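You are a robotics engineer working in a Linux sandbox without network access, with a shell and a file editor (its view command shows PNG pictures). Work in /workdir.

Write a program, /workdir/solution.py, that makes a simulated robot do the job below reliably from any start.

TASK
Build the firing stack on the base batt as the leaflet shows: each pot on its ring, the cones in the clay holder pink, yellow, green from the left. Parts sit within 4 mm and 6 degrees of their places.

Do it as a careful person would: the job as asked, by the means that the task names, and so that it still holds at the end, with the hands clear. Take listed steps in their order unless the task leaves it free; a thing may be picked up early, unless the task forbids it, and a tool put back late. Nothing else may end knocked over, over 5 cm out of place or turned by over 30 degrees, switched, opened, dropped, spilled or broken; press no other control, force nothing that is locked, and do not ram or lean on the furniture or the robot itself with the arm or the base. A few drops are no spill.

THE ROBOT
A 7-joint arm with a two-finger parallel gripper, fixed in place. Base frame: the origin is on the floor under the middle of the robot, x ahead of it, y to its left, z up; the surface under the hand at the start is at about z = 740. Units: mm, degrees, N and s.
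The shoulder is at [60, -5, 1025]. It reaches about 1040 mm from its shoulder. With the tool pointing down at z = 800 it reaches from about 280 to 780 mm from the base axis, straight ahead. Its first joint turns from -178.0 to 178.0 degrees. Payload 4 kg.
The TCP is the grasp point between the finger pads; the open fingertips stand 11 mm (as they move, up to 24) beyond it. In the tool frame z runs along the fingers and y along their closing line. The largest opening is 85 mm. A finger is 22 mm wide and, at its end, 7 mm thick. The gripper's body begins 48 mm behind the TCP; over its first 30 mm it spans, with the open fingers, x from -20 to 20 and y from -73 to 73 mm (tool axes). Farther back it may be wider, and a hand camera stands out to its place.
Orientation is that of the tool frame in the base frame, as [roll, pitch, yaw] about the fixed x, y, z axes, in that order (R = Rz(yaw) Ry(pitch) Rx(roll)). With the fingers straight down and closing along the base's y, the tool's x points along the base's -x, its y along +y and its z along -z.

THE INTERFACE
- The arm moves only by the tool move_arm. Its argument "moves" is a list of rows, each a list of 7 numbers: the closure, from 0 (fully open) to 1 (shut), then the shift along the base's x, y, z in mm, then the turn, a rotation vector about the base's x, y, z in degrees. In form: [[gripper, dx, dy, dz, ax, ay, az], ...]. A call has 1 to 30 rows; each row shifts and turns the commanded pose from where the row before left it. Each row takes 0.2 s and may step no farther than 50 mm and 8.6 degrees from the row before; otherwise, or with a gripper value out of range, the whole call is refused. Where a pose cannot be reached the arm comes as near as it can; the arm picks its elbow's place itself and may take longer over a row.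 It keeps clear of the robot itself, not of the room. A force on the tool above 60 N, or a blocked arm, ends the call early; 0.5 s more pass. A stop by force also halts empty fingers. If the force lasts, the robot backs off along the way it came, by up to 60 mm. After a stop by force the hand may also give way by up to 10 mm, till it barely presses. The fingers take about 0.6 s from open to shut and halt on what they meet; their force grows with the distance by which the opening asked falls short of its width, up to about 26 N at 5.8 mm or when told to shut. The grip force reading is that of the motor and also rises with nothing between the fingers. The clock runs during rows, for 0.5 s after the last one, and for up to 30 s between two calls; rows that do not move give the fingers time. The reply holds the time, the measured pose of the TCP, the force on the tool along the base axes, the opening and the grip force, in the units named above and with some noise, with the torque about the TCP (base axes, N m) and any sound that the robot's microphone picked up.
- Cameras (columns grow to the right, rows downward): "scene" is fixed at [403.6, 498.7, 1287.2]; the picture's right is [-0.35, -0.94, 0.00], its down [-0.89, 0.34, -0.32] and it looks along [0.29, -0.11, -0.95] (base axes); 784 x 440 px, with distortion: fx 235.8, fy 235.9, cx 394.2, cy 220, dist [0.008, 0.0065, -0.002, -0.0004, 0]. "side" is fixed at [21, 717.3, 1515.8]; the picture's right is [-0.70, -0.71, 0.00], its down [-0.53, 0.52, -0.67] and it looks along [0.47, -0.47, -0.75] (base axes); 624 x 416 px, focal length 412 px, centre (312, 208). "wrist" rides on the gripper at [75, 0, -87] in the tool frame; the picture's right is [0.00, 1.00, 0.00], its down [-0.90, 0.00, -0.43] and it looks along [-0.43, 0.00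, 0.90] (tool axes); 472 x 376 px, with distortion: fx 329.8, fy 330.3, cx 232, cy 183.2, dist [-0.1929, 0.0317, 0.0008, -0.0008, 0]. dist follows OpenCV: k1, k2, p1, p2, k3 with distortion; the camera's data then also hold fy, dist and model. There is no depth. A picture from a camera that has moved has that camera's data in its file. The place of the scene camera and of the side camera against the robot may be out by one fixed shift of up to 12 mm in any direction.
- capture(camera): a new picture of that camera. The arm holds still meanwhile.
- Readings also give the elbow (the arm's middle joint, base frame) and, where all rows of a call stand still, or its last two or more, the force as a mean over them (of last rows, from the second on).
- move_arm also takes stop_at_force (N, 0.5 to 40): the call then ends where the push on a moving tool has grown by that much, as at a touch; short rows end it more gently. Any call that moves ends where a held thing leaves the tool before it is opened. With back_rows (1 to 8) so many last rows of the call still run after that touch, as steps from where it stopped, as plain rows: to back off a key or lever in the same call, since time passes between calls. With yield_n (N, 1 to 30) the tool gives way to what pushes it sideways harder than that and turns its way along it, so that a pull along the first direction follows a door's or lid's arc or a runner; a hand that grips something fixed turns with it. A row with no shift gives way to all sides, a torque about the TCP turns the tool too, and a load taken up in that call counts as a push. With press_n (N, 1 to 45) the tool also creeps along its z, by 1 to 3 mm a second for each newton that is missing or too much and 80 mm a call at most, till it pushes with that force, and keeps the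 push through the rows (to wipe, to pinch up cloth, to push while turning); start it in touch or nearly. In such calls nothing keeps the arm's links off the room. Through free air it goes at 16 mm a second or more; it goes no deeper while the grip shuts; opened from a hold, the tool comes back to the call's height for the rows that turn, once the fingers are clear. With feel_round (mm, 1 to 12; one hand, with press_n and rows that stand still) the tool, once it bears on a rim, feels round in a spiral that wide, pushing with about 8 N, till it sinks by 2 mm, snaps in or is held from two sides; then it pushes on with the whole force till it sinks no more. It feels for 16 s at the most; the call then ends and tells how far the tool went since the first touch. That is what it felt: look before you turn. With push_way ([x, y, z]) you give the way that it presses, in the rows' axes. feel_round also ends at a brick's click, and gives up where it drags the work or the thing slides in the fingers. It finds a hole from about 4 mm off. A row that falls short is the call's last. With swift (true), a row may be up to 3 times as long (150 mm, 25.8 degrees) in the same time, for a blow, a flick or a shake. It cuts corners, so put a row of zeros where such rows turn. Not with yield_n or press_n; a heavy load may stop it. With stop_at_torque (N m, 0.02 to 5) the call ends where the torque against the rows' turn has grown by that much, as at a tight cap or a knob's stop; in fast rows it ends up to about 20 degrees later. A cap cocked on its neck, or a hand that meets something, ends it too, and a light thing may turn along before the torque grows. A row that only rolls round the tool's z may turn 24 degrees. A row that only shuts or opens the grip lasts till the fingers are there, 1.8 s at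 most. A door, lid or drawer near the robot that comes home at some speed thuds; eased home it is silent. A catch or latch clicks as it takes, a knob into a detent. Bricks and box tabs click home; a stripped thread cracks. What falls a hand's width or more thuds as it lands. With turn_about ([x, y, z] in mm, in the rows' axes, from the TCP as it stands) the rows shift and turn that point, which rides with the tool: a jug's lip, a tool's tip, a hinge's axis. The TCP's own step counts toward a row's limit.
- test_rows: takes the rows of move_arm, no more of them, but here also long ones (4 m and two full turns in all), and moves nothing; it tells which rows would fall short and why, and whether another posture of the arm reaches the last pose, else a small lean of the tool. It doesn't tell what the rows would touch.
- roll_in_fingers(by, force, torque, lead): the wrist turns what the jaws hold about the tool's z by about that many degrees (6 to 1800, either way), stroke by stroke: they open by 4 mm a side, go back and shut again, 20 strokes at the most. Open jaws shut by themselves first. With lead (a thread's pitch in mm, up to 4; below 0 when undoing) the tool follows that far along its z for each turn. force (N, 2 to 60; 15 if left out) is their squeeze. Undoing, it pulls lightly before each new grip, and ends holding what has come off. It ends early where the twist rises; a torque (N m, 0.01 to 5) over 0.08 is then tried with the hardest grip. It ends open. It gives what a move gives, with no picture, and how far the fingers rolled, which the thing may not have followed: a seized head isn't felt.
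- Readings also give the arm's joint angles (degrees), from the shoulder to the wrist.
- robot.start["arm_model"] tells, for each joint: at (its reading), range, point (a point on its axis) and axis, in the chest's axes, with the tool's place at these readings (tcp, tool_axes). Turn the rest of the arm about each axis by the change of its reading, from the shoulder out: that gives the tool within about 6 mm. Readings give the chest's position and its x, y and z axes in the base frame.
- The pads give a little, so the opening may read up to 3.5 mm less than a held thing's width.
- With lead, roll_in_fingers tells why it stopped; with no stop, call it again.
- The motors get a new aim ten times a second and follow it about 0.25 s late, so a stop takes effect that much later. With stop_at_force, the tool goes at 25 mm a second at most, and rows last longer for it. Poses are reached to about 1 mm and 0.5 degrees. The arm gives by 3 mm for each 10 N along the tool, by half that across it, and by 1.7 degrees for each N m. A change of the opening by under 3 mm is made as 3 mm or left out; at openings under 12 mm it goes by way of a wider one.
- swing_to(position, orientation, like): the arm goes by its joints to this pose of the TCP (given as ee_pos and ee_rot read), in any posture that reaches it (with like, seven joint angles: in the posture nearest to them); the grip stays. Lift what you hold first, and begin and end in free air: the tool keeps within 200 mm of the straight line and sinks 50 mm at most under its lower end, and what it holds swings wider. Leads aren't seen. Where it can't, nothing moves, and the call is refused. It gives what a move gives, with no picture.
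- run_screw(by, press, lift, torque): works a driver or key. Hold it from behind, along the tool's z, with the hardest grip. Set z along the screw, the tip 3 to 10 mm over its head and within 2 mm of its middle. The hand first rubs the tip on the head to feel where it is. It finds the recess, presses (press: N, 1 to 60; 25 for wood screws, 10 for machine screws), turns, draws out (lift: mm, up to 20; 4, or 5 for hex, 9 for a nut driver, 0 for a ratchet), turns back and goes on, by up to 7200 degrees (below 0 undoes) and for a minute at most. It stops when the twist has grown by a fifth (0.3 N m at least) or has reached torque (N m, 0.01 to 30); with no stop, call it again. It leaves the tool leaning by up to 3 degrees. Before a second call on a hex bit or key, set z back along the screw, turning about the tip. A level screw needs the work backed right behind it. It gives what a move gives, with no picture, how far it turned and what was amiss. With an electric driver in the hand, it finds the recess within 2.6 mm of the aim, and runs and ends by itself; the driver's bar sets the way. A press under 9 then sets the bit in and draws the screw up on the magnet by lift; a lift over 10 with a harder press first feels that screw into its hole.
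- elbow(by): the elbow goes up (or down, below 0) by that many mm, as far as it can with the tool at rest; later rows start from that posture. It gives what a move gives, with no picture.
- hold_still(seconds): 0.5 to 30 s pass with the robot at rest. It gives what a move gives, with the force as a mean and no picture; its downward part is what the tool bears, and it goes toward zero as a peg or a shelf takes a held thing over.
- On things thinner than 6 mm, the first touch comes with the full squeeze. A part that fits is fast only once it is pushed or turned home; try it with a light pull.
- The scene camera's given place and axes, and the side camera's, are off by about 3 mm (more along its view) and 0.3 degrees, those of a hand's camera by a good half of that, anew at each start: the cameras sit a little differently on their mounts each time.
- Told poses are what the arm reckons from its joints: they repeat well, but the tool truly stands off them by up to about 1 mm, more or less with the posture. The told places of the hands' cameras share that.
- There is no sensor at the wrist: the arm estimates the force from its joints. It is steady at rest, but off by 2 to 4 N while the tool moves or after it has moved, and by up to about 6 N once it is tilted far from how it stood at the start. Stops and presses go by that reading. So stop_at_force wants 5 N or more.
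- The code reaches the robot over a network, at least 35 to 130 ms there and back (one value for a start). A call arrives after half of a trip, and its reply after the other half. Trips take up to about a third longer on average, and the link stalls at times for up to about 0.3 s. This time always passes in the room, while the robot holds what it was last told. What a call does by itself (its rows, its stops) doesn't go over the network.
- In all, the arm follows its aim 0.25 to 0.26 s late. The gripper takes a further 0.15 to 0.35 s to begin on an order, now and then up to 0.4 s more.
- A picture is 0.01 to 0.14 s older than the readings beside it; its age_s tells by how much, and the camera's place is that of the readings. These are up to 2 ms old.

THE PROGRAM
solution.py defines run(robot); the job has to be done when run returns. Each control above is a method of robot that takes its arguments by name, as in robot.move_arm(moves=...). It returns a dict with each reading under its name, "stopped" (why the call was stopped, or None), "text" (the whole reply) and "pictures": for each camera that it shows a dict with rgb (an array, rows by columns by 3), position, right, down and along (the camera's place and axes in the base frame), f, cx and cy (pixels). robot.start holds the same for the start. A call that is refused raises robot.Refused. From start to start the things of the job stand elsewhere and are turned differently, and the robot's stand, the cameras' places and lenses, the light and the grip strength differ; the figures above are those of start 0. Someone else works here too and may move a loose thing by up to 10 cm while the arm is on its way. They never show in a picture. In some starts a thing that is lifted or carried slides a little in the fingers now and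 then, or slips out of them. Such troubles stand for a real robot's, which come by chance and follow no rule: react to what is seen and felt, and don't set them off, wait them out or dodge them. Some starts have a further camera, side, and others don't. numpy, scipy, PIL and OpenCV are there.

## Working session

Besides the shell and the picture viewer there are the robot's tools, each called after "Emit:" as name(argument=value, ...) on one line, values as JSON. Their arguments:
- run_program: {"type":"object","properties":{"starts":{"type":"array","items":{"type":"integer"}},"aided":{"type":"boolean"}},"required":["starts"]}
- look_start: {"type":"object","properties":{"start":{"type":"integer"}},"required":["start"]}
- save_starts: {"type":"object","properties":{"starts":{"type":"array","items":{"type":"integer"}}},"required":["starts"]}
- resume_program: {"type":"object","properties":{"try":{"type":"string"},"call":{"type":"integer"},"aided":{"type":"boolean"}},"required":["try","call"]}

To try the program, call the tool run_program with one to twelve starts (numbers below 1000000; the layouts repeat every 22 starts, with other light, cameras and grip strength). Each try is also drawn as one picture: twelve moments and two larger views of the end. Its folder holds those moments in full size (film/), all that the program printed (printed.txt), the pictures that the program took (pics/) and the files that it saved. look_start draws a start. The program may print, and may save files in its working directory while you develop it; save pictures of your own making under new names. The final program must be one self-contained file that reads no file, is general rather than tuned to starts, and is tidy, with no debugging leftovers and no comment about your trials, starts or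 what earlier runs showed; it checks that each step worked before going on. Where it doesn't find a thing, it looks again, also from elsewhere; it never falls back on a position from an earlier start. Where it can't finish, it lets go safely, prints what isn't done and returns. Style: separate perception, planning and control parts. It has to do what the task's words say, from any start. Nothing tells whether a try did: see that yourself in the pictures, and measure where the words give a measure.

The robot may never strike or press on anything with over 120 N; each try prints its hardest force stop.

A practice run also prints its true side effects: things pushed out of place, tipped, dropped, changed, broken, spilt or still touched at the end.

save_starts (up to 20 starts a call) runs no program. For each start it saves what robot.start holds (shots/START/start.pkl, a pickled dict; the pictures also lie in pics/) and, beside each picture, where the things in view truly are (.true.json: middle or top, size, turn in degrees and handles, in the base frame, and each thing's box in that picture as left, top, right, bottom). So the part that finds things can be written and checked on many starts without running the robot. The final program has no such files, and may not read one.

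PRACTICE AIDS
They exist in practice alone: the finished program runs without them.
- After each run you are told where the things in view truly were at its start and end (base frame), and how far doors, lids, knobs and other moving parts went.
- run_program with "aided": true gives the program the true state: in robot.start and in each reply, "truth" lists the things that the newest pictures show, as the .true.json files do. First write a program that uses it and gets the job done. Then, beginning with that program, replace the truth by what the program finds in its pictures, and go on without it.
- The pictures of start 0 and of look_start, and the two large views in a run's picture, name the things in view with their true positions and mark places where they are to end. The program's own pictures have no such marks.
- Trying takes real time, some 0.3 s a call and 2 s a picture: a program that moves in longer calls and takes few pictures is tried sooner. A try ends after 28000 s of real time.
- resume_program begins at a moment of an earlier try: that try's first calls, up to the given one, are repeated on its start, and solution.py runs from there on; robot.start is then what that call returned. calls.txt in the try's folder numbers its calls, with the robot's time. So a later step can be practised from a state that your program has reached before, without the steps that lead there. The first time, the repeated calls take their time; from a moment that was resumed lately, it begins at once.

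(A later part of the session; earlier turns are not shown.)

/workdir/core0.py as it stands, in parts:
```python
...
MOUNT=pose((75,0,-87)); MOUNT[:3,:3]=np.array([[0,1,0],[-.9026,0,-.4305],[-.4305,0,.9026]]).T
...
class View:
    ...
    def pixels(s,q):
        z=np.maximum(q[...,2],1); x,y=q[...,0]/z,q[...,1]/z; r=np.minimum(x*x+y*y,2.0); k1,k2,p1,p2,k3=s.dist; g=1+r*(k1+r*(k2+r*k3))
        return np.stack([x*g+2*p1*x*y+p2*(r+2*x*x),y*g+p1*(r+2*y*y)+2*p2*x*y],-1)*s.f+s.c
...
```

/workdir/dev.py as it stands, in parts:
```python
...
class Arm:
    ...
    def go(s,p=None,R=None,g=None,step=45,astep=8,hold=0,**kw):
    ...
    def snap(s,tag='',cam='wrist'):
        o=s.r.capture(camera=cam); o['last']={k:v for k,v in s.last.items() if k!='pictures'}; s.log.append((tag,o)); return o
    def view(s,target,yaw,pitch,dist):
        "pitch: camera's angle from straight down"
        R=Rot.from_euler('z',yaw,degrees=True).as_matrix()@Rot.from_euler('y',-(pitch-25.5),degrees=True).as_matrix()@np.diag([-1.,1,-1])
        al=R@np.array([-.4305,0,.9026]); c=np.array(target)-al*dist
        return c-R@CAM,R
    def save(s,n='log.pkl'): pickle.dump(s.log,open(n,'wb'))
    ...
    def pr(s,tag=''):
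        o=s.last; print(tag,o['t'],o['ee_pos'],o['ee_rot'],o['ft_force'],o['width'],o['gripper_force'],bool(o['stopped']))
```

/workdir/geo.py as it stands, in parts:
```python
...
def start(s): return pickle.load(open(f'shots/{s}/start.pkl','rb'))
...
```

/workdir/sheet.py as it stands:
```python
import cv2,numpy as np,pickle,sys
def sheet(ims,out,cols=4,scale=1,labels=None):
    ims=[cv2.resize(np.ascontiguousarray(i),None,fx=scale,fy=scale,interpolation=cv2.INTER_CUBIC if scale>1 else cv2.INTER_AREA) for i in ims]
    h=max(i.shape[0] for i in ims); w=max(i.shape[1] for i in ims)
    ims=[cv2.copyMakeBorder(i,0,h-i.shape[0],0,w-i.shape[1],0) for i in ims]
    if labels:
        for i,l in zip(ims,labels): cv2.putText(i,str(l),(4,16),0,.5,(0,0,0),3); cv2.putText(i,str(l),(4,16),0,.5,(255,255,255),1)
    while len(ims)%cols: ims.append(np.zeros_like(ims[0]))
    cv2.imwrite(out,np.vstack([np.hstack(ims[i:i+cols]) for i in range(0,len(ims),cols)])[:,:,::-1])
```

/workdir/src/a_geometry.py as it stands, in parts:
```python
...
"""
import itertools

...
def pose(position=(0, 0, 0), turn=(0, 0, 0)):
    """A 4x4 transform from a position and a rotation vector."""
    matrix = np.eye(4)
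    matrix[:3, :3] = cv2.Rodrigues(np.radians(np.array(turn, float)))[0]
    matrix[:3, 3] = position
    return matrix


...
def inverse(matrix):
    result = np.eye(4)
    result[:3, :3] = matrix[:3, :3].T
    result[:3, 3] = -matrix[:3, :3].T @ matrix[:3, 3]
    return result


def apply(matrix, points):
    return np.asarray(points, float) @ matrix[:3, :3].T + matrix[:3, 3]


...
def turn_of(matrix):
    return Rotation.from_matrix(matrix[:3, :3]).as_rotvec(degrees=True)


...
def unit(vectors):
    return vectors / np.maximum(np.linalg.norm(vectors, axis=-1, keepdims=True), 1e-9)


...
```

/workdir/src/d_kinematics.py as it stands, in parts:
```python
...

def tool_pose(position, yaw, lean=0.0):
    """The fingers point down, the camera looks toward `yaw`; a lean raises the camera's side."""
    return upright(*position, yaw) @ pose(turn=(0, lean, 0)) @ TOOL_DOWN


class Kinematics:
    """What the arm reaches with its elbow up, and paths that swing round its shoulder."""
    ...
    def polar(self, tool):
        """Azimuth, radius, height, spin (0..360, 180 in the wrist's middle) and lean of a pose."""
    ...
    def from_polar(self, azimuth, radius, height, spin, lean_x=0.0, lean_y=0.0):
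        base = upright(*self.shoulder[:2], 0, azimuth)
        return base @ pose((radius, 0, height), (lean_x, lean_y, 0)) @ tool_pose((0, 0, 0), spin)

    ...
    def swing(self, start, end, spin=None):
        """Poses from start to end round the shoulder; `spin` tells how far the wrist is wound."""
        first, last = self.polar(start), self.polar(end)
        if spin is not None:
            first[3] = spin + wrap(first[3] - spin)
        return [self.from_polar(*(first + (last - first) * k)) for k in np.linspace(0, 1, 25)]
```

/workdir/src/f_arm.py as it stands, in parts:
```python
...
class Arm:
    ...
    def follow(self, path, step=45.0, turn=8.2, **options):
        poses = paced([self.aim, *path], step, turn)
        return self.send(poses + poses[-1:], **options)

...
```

View /workdir/v/a.png

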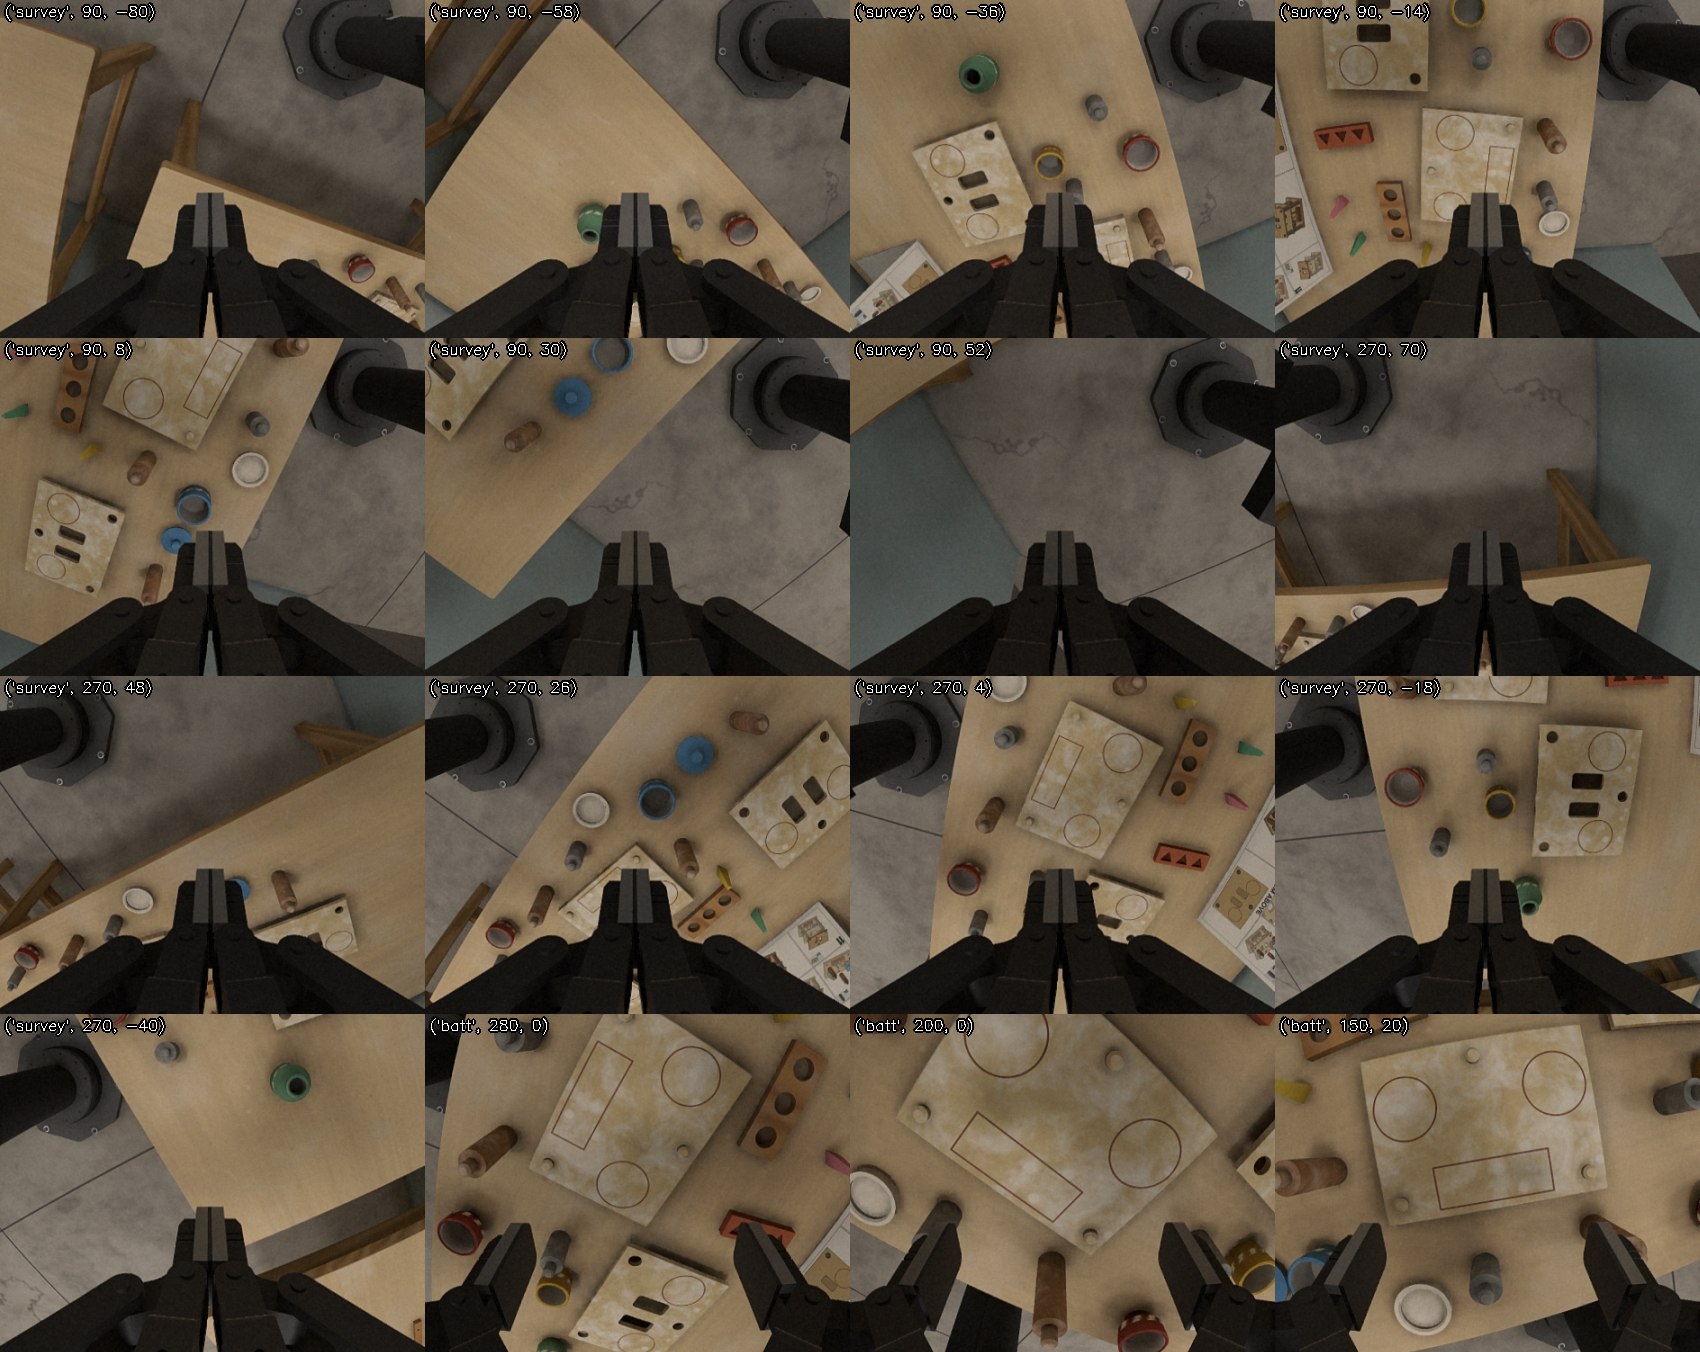

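```bash
cd /workdir && python3 -c "
import pickle,cv2,numpy as np,geo
L={k:o['pictures']['wrist'] for k,o in pickle.load(open('runs/003_start0/log.pkl','rb'))}
s=1.2;W,H=566,451
def P(k,x,y): return (L[k],((x%W)/s,(y%H)/s))
print('p2',geo.tri([P('215_80',375,262),P('215_0',1028,260),P('135_80',378,808),P('135_0',1029,808)]))
print('p3',geo.tri([P('215_80',283,262),P('215_0',941,262),P('135_80',282,808),P('135_0',941,808)]))
print('bl',geo.tri([P('215_80',492,42),P('135_80',503,565),P('55_160',430,1097),P('55_80',1077,1095)]))
print('br',geo.tri([P('215_80',66,24),P('215_0',710,17),P('135_80',54,549),P('55_80',607,1084),P('55_0',1258,1083)]))
print('tr',geo.tri([P('215_80',36,343),P('215_-160',1442,354)]))
"
```

```text
p2 [874.3788229  317.4607222  933.37299619]
p3 [879.58305453 238.63167721 930.04626398]
bl [771.88832065 450.75040782 738.74483765]
br [752.62314402  28.14156188 741.55980495]
tr [ 903.2538731    21.35728328 1002.26971834]
```

```bash
cd /workdir && cat dev.py > solution.py && cat >> solution.py <<'EOF'
def run(robot):
    a=Arm(robot)
    p,R=a.view([870,240,900],0,60,330); a.go(p,R)
    for t in ([874,317,933],[880,239,930],[870,150,930],[825,400,855],[785,300,790]):
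        p,R=a.view(np.array(t)+[10,0,18],-2,60,150); a.go(p,R,step=25,hold=1); a.pr(); a.snap()
    p,R=a.view([870,240,900],0,60,330); a.go(p,R)
    a.save()
EOF
```

```text
(no output)
```

Emit:
run_program(starts=[0], aided=true)

```text
start 0: the program ran to its end; ended at 15 s after 12 calls; force stops 0; side effects: none; picture: runs/008_start0/film.png
truly, at the start (base frame, mm): base batt middle [454.0, 137.0, 752.0], turned -179.0 degrees; tall kiln prop middle [385.0, 250.0, 787.0], turned 96.0 degrees; tall kiln prop middle [399.0, 419.0, 787.0], turned 133.0 degrees; tall kiln prop middle [331.0, 327.0, 787.0], turned 175.0 degrees; short kiln prop middle [683.0, 128.0, 773.0], turned -43.0 degrees; short kiln prop middle [369.0, -25.0, 773.0], turned -177.0 degrees; short kiln prop middle [297.0, -84.0, 773.0], turned -41.0 degrees; slotted shelf middle [534.0, 516.0, 762.0], turned -86.0 degrees; slotted shelf middle [565.0, -55.0, 762.0], turned -90.0 degrees; cone holder middle [598.0, 121.0, 747.0], turned -87.0 degrees; firing cone middle [654.0, 77.0, 769.0], turned -97.0 degrees; firing cone middle [565.0, 361.0, 769.0], turned -67.0 degrees; firing cone middle [706.0, 244.0, 769.0], turned 117.0 degrees; salt jar middle [451.0, 286.0, 761.0], turned -160.0 degrees; salt jar lid middle [326.0, 456.0, 753.0], turned -148.0 degrees; bud vase middle [406.0, -101.0, 773.0], turned 12.0 degrees
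truly, at the end (base frame, mm): base batt middle [454.0, 137.0, 752.0], turned -179.0 degrees; tall kiln prop middle [385.0, 250.0, 787.0], turned 96.0 degrees; tall kiln prop middle [399.0, 419.0, 787.0], turned 133.0 degrees; tall kiln prop middle [331.0, 327.0, 787.0], turned 175.0 degrees; short kiln prop middle [683.0, 128.0, 773.0], turned -43.0 degrees; short kiln prop middle [369.0, -25.0, 773.0], turned -177.0 degrees; short kiln prop middle [297.0, -84.0, 773.0], turned -41.0 degrees; slotted shelf middle [534.0, 516.0, 762.0], turned -86.0 degrees; slotted shelf middle [565.0, -55.0, 762.0], turned -90.0 degrees; cone holder middle [598.0, 121.0, 747.0], turned -87.0 degrees; firing cone middle [654.0, 77.0, 769.0], turned -97.0 degrees; firing cone middle [565.0, 361.0, 769.0], turned -67.0 degrees; firing cone middle [706.0, 244.0, 769.0], turned 117.0 degrees; salt jar middle [451.0, 286.0, 761.0], turned -160.0 degrees; salt jar lid middle [326.0, 456.0, 753.0], turned -148.0 degrees; bud vase middle [406.0, -101.0, 773.0], turned 12.0 degrees
 5.6 [779.5, 279.5, 1016.4] [179.9, 34.4, 179.0] [0.4, -0.7, 0.5] 85.1 0.0 False
 7.4 [783.4, 278.9, 1014.1] [179.9, 34.4, 179.0] [0.5, 0.7, -1.1] 85.1 0.1 False
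 9.8 [861.2, 150.0, 995.2] [179.8, 34.5, 178.4] [0.5, 0.2, -1.4] 85.1 0.0 False
 11.3 [848.9, 218.8, 973.2] [179.9, 34.9, 178.2] [0.8, 0.1, -0.3] 85.1 0.0 False
 13.6 [776.1, 299.8, 854.0] [-180.0, 34.5, 177.9] [0.9, 0.6, -1.7] 85.1 0.1 False
```

```bash
cd /workdir && python3 -c "
import pickle,cv2,numpy as np
from sheet import sheet
L=[o['pictures']['wrist']['rgb'][::-1,::-1] for k,o in pickle.load(open('runs/008_start0/log.pkl','rb'))]
sheet([L[0][150:330,130:380],L[1][150:330,130:380],L[2][150:330,130:380],L[3][150:330,130:380]],'v/a.png',cols=2,scale=3.3)
"
```

```text
(no output)
```

View /workdir/v/a.png

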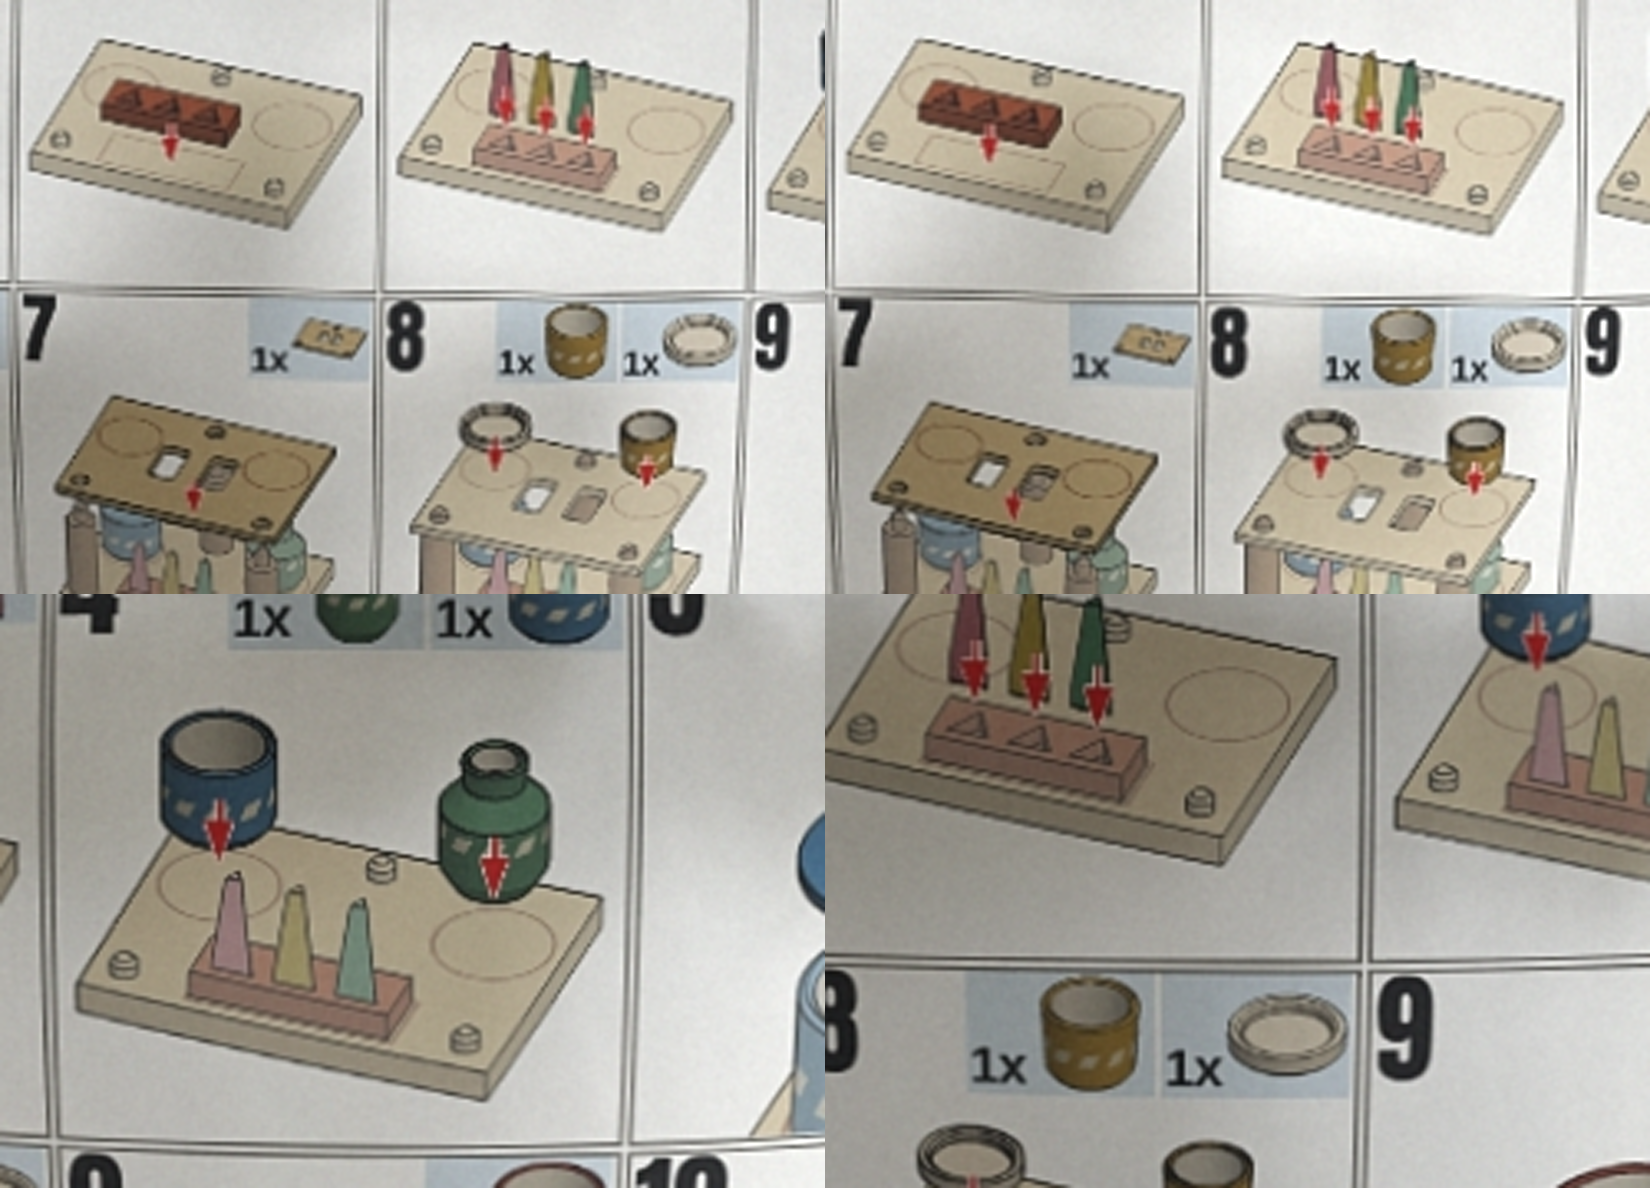

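```bash
cd /workdir && python3 -c "
import numpy as np,geo,cv2
np.set_printoptions(suppress=True,precision=2,linewidth=200)
for s in range(20):
    p=geo.start(s)['pictures']['wrist']; L=np.log(cv2.GaussianBlur(p['rgb'].astype(np.float32),(0,0),2)+2)[:220]
    a=(L[...,0]-L[...,2]).ravel(); h,e=np.histogram(a,np.arange(-.5,1,.05)); m=a>.27
    print(s,' '.join(f'{int(x/len(a)*99.9):2d}' if x>len(a)*.01 else ' .' for x in h),np.exp(np.median(L.reshape(-1,3)[m],0)).round() if m.any() else '', np.median((L[...,0]-L[...,1]).ravel()[m]).round(2))
print(np.arange(-.5,1,.05))
"
```

```text
0  .  .  .  .  .  .  .  .  .  .  1  2  4  6 13 47 18  1  .  .  .  .  .  .  .  .  .  .  . [207. 187. 154.] 0.1
1  .  .  .  .  .  .  .  1  2 23  2  3  5  7 13 26  5  1  .  .  .  .  .  .  .  .  .  .  . [142. 126. 104.] 0.1
2  .  .  .  .  .  .  .  .  .  .  .  3  2 32  7  1  1  3 11 26  5  .  .  .  .  .  .  .  . [137. 116.  86.] 0.17
3  .  .  .  .  .  .  1 12  .  . 13 22  1  1  3  7 15 13  1  .  .  .  .  .  .  .  .  .  . [154. 133. 109.] 0.14
4  .  .  .  .  .  .  .  .  .  .  .  . 12  2  4  7 14 24 24  6  .  .  .  .  .  .  .  .  . [181. 159. 123.] 0.13
5  .  .  .  .  .  .  .  .  9  6  7 15  2  3  3  5 26 16  .  .  .  .  .  .  .  .  .  .  . [160. 141. 114.] 0.13
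6  .  .  .  .  .  .  .  .  1  .  1 14  3  5  7 14 26 15  4  .  .  .  .  .  .  .  .  .  . [155. 133. 111.] 0.16
7  .  .  .  .  .  .  .  .  .  . 11  2  4  6  7 14 36  9  2  .  .  .  .  .  .  .  .  .  . [146. 129. 105.] 0.13
8  .  .  .  .  .  .  .  .  1  2  8  2  2  3 12 43 19  .  .  .  .  .  .  .  .  .  .  .  . [178. 157. 133.] 0.13
9  .  .  .  .  .  .  .  .  .  . 11 42  3  2  2  6 19 10  .  .  .  .  .  .  .  .  .  .  . [162. 143. 115.] 0.13
10  .  .  .  .  .  .  .  .  .  .  4 11  3  6  8 13 39  6  1  .  .  .  .  .  .  .  .  .  . [174. 153. 125.] 0.13
11  .  .  .  .  .  .  .  .  .  .  3 14  3  3  5 14 38 13  .  .  .  .  .  .  .  .  .  .  . [177. 157. 128.] 0.12
12  .  .  .  .  .  .  .  .  .  .  .  1  4  7 10 20 29 16  2  1  .  .  .  .  .  .  .  .  . [160. 145. 116.] 0.11
13  .  .  .  .  .  .  .  .  1  .  . 12  2  4  6 12 21 27  3  1  .  .  .  .  .  .  .  .  . [182. 162. 129.] 0.12
14  .  .  .  .  .  .  4  9  3 13  2  3  5  6 10 34  5  .  .  .  .  .  .  .  .  .  .  .  . [146. 135. 109.] 0.07
15  .  .  .  .  .  .  .  .  .  .  .  .  1  4  7 10 19 42 11  .  .  .  .  .  .  .  .  .  . [187. 163. 131.] 0.14
16  .  .  .  .  .  .  .  .  .  3  3 11  4  3  1  7 59  3  .  .  .  .  .  .  .  .  .  .  . [205. 179. 148.] 0.14
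17  .  .  .  .  .  .  .  .  .  1  . 13  2  4  6 12 24 18  8  1  .  .  .  .  .  .  .  .  . [185. 163. 130.] 0.13
18  .  .  .  .  .  .  .  .  .  . 30  1  2  4  7 14 25  8  .  .  .  .  .  .  .  .  .  .  . [135. 117.  97.] 0.13
19  .  .  .  .  .  .  .  .  .  5 12  6 18  4  1  3 10 17 14  2  .  .  .  .  .  .  .  .  . [184. 163. 127.] 0.13
[-0.5  -0.45 -0.4  -0.35 -0.3  -0.25 -0.2  -0.15 -0.1  -0.05 -0.    0.05  0.1   0.15  0.2   0.25  0.3   0.35  0.4   0.45  0.5   0.55  0.6   0.65  0.7   0.75  0.8   0.85  0.9   0.95]
```

```bash
cd /workdir && cat > src/b_hand.py <<'EOF'
# ======================================================================================
# Models: the hand
# ======================================================================================

FULL_OPENING = 85.0
CAMERA_MOUNT = pose((75, 0, -87), (0, -25.5, 0)) @ pose(turn=(0, 0, 90))


def finger_reach(opening):
    """How far the fingertips stand beyond the TCP; they swing on 57 mm links."""
    return 24.5 - 57.15 + np.sqrt(57.15 ** 2 - ((opening - 12) / 2) ** 2)


def bar(start, end, half_thickness, half_width, spacing):
    """Surface points of a box that runs between two (y, z) places of the tool frame."""
    start, end = np.array([0, *start], float), np.array([0, *end], float)
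    half_axes = np.array([(half_width, 0, 0), np.cross((half_thickness, 0, 0), unit(end - start)), (end - start) / 2])
    ticks = [np.linspace(-1, 1, int(np.ceil(2 * np.linalg.norm(axis) / spacing)) + 1) for axis in half_axes]
    grid = np.stack(np.meshgrid(*ticks), -1).reshape(-1, 3)
    return (start + end) / 2 + grid[np.abs(grid).max(1) == 1] @ half_axes


@functools.lru_cache(maxsize=None)
def finger_links(opening):
    """The convex pieces of both fingers as point clouds; the two pads come first."""
    y, z = opening / 2, finger_reach(opening)
    pieces = [bar((y + 3.6, z), (y + 3.6, z - 38), 3.6, 11, 4),
              bar((y + 8, z - 8), (y + 15, z - 48), 6, 8, 5),
              bar((y + 9, z - 43), (11, -86), 7, 19.5, 8),
              bar((y + 2, z - 45), (y + 30, z - 54), 8, 13.5, 8),
              bar((y + 25, z - 50), (y + 20, z - 104), 7, 13.5, 8)]
    return [piece * (1, side, 1) for piece in pieces for side in (1, -1)]


HAND_BODY = np.vstack([bar((0, -76), (0, -200), 42, 38, 14),
                       bar((0, -78), (0, -124), 17, 21, 10) + (80, 0, 0),
                       bar((0, -78), (0, -126), 20, 11, 10) - (49, 0, 0),
                       bar((0, -165), (0, -205), 45, 25, 15) + (66, 0, 0)])
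EOF
sed -i 's/^import itertools/import functools\nimport itertools/' src/a_geometry.py
sed -i '/^FULL_OPENING/,+2d' src/f_arm.py
cat > t3.py <<'EOF'
exec(open('core0.py').read()); exec(open('src/b_hand.py').read()); from sheet import sheet
print(CAMERA_MOUNT.round(3),MOUNT.round(3))
H=pickle.load(open('runs/005_start0/log.pkl','rb')); L=pickle.load(open('runs/007_start2/log.pkl','rb'))['log']
items=[(L[2][1],L[2][2]['width']),(L[14][1],85)]+[(o['pictures']['wrist'],o['last']['width']) for t,o in H if t in('cup_held','cone_held','tall_pre','holder_held')]
out=[]
for p,w in items:
    v=View(p); im=((p['rgb']/255.)**.5*255).astype(np.uint8); im=cv2.resize(im,None,fx=1.2,fy=1.2)
    for piece in finger_links(round(w)):
        q=apply(inverse(CAMERA_MOUNT),piece); cv2.polylines(im,[cv2.convexHull(np.round(v.pixels(q)*1.2).astype(np.int32))],True,(0,255,0),1)
    out.append(im[200:])
sheet(out,'v/a.png',cols=3,labels=[w for p,w in items])
EOF
python3 t3.py
```

```text
[[  0.     -0.903  -0.431  75.   ]
 [  1.      0.      0.      0.   ]
 [  0.     -0.431   0.903 -87.   ]
 [  0.      0.      0.      1.   ]] [[  0.     -0.903  -0.43   75.   ]
 [  1.      0.      0.      0.   ]
 [  0.     -0.43    0.903 -87.   ]
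 [  0.      0.      0.      1.   ]]
```

View /workdir/v/a.png

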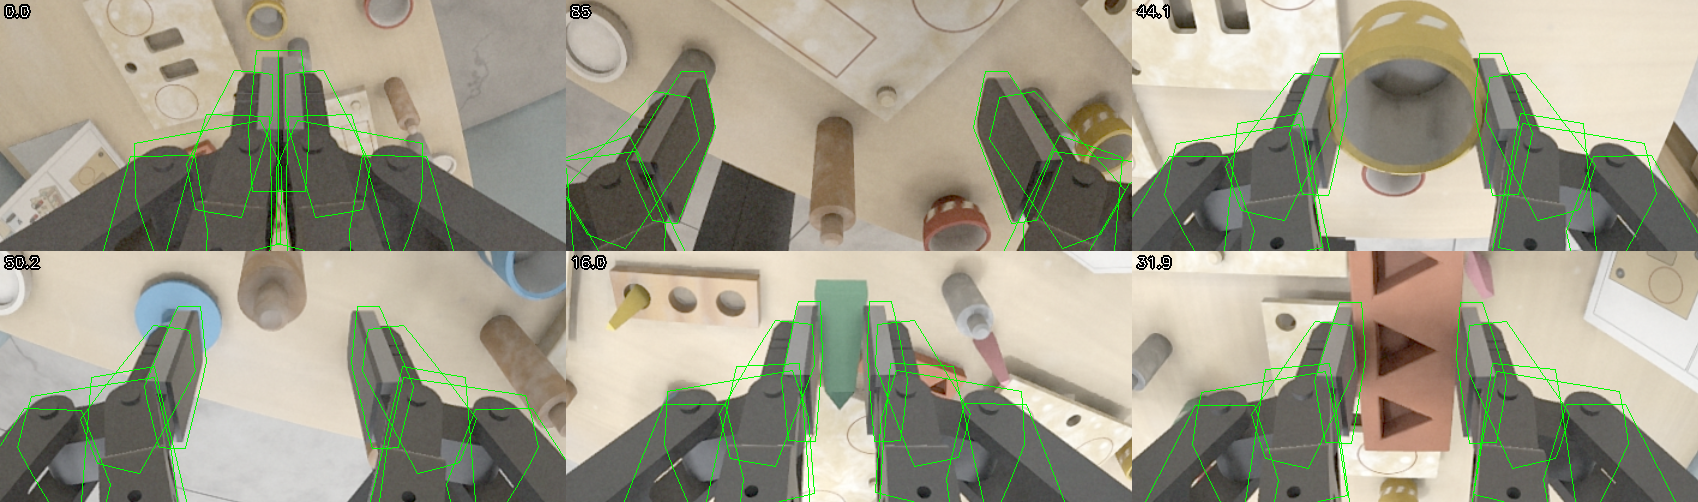

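```bash
cd /workdir && python3 - <<'EOF'
import re
s=open('src/b_hand.py').read()
s=s.replace("bar((y + 2, z - 45), (y + 30, z - 54), 8, 13.5, 8)","bar((y + 2, z - 46), (y + 33, z - 51), 8, 13.5, 8)").replace("bar((y + 25, z - 50), (y + 20, z - 104), 7, 13.5, 8)","bar((y + 26, z - 48), (61, -96), 8, 13.5, 8)")
open('src/b_hand.py','w').write(s)
exec(open('src/a_geometry.py').read()); exec(open('src/b_hand.py').read())
import pickle
np.set_printoptions(suppress=True,precision=2,linewidth=200)
for s in (0,2):
  for t,p,r in pickle.load(open(f'runs/007_start{s}/log.pkl','rb'))['log'][::2]:
    T=pose(r['ee_pos'],Rotation.from_euler('xyz',r['ee_rot'],degrees=True).as_rotvec(degrees=True)); C=pose(p['position']); C[:3,:3]=np.array([p['right'],p['down'],p['along']]).T
    D=inverse(T)@C@inverse(CAMERA_MOUNT); print(t,D[:3,3],turn_of(D),p['age_s'])
print({k:v for k,v in p.items() if k!='rgb'})
EOF
cat > main_survey.py <<'EOF'
import pickle
def run(robot):
    arm=Arm(robot); K=Kinematics(robot.start); log=[]
    T=robot.start['truth']; T=T['things'] if isinstance(T,dict) else T
    b=[t for t in T if t['name']=='base batt']
    def go(t): arm.follow(K.swing(arm.aim,t,arm.spin)[1:])
    seen={}
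    def snap(tag):
        o=robot.capture(camera='wrist'); log.append((tag,o['pictures']['wrist'],{k:v for k,v in arm.reading.items() if k not in('pictures','truth')}))
        return log[-1][1]
    def warm(p):
        L=np.log(cv2.GaussianBlur(p['rgb'].astype(np.float32),(0,0),2)+2); return L[...,0]-L[...,2]
    limit=np.clip(np.percentile(warm(robot.start['pictures']['wrist']),90),.3,.5)-.13
    def ahead(p,az,way):
        P=np.array([K.from_polar(az+way*a,r,740,0)[:3,3] for a in (14,18,22,26) for r in range(400,800,25)])
        q=(P-p['position'])@np.array([p['right'],p['down'],p['along']]).T
        uv=cv2.projectPoints(q,np.zeros(3),np.zeros(3),np.array([[p['f'],0,p['cx']],[0,p['fy'],p['cy']],[0,0,1]]),np.array(p['dist']))[0].reshape(-1,2).astype(int)
        return (warm(p)[uv[:,1].clip(0,375),uv[:,0].clip(0,471)]>limit).mean()
    az=home=K.polar(arm.tool)[0]; way=1 if arm.spin<180 else -1
    for leg in range(3):
        while True:
            go(K.from_polar(az,540,1090,180-90*way)); f=ahead(snap(('survey',way,round(az))),az,way); print(round(az),round(f,2),end='; ')
            if f<.3 or abs(az+way*22-home)>125 or (leg==2 and (home-az)*way<33): break
            az+=way*22
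        way=-way
        if leg==1 and (home-az)*way<11: break
    b=b[0]; az=K.polar(tool_pose(b['centre'],0))[0]; print('batt',round(az))
    for spin,lean,d in ((280,0,260),(180,15,220),(80,0,260))[::1 if arm.spin>180 else -1]:
        t=tool_pose((0,0,0),az+spin,lean); ax=t[:3,:3]@np.array([-.3,0,.954]); t[:3,3]=np.array(b['centre'])-ax*d-t[:3,:3]@np.array([75,0,-87])
        go(t); snap(('batt',spin,lean))
    pickle.dump(dict(log=log,truth=T,start={k:v for k,v in robot.start.items() if k!='pictures'}),open('log.pkl','wb'))
EOF
cat src/a_geometry.py src/b_hand.py src/d_kinematics.py src/f_arm.py main_survey.py > solution.py
```

```text
('survey', 90, -80) [-0.54 -0.15 -0.1 ] [ 0.03 -0.   -0.08] 0.042
('survey', 90, -36) [ 0.27 -0.63  0.04] [ 0.05 -0.1  -0.04] 0.028
('survey', 90, 8) [ 0.63 -0.48  0.05] [ 0.09 -0.04 -0.01] 0.05
('survey', 90, 52) [ 0.99 -0.13  0.18] [ 0.07  0.03 -0.06] 0.049
('survey', 270, 48) [-0.58 -0.05  0.34] [-0.07 -0.01 -0.1 ] 0.044
('survey', 270, 4) [-0.29  0.67 -0.03] [-0.05  0.06 -0.09] 0.032
('survey', 270, -40) [0.04 0.78 0.1 ] [-0.04  0.13 -0.1 ] 0.021
('batt', 200, 0) [0.2  0.53 0.34] [ 0.06  0.09 -0.05] 0.042
('batt', 80, 0) [ 0.72 -0.13  0.05] [ 0.05 -0.07 -0.07] 0.039
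('survey', 90, -80) [-0.25 -0.52  0.04] [0.09 0.1  0.05] 0.024
('survey', 90, -36) [ 0.57 -0.89  0.36] [-0.04  0.08  0.03] 0.021
('survey', 90, 8) [ 1.07 -0.25  0.12] [-0.04  0.04  0.03] 0.022
('survey', 90, 52) [0.77 0.19 0.29] [-0.09 -0.03  0.09] 0.042
('survey', 270, 48) [-0.73 -0.18  0.33] [ 0.02 -0.03  0.  ] 0.046
('survey', 270, 4) [-0.59  0.36  0.27] [ 0.09 -0.06  0.01] 0.05
('survey', 270, -40) [0.35 0.79 0.17] [-0.02 -0.04  0.02] 0.047
('batt', 200, 0) [ 0.38  0.79 -0.37] [-0.07 -0.03  0.03] 0.035
('batt', 80, 0) [ 0.59 -0.16  0.31] [-0.02  0.08  0.03] 0.021
{'position': array([ 515.6, -353.9,  984.4]), 'right': array([-0.74,  0.67, -0.  ]), 'down': array([0.6 , 0.67, 0.43]), 'along': array([ 0.29,  0.32, -0.9 ]), 'f': 329.8, 'cx': 232.0, 'cy': 183.2, 'fy': 330.3, 'dist': array([-0.19,  0.03,  0.  , -0.  ,  0.  ]), 'model': 'radial', 'age_s': 0.021}
```

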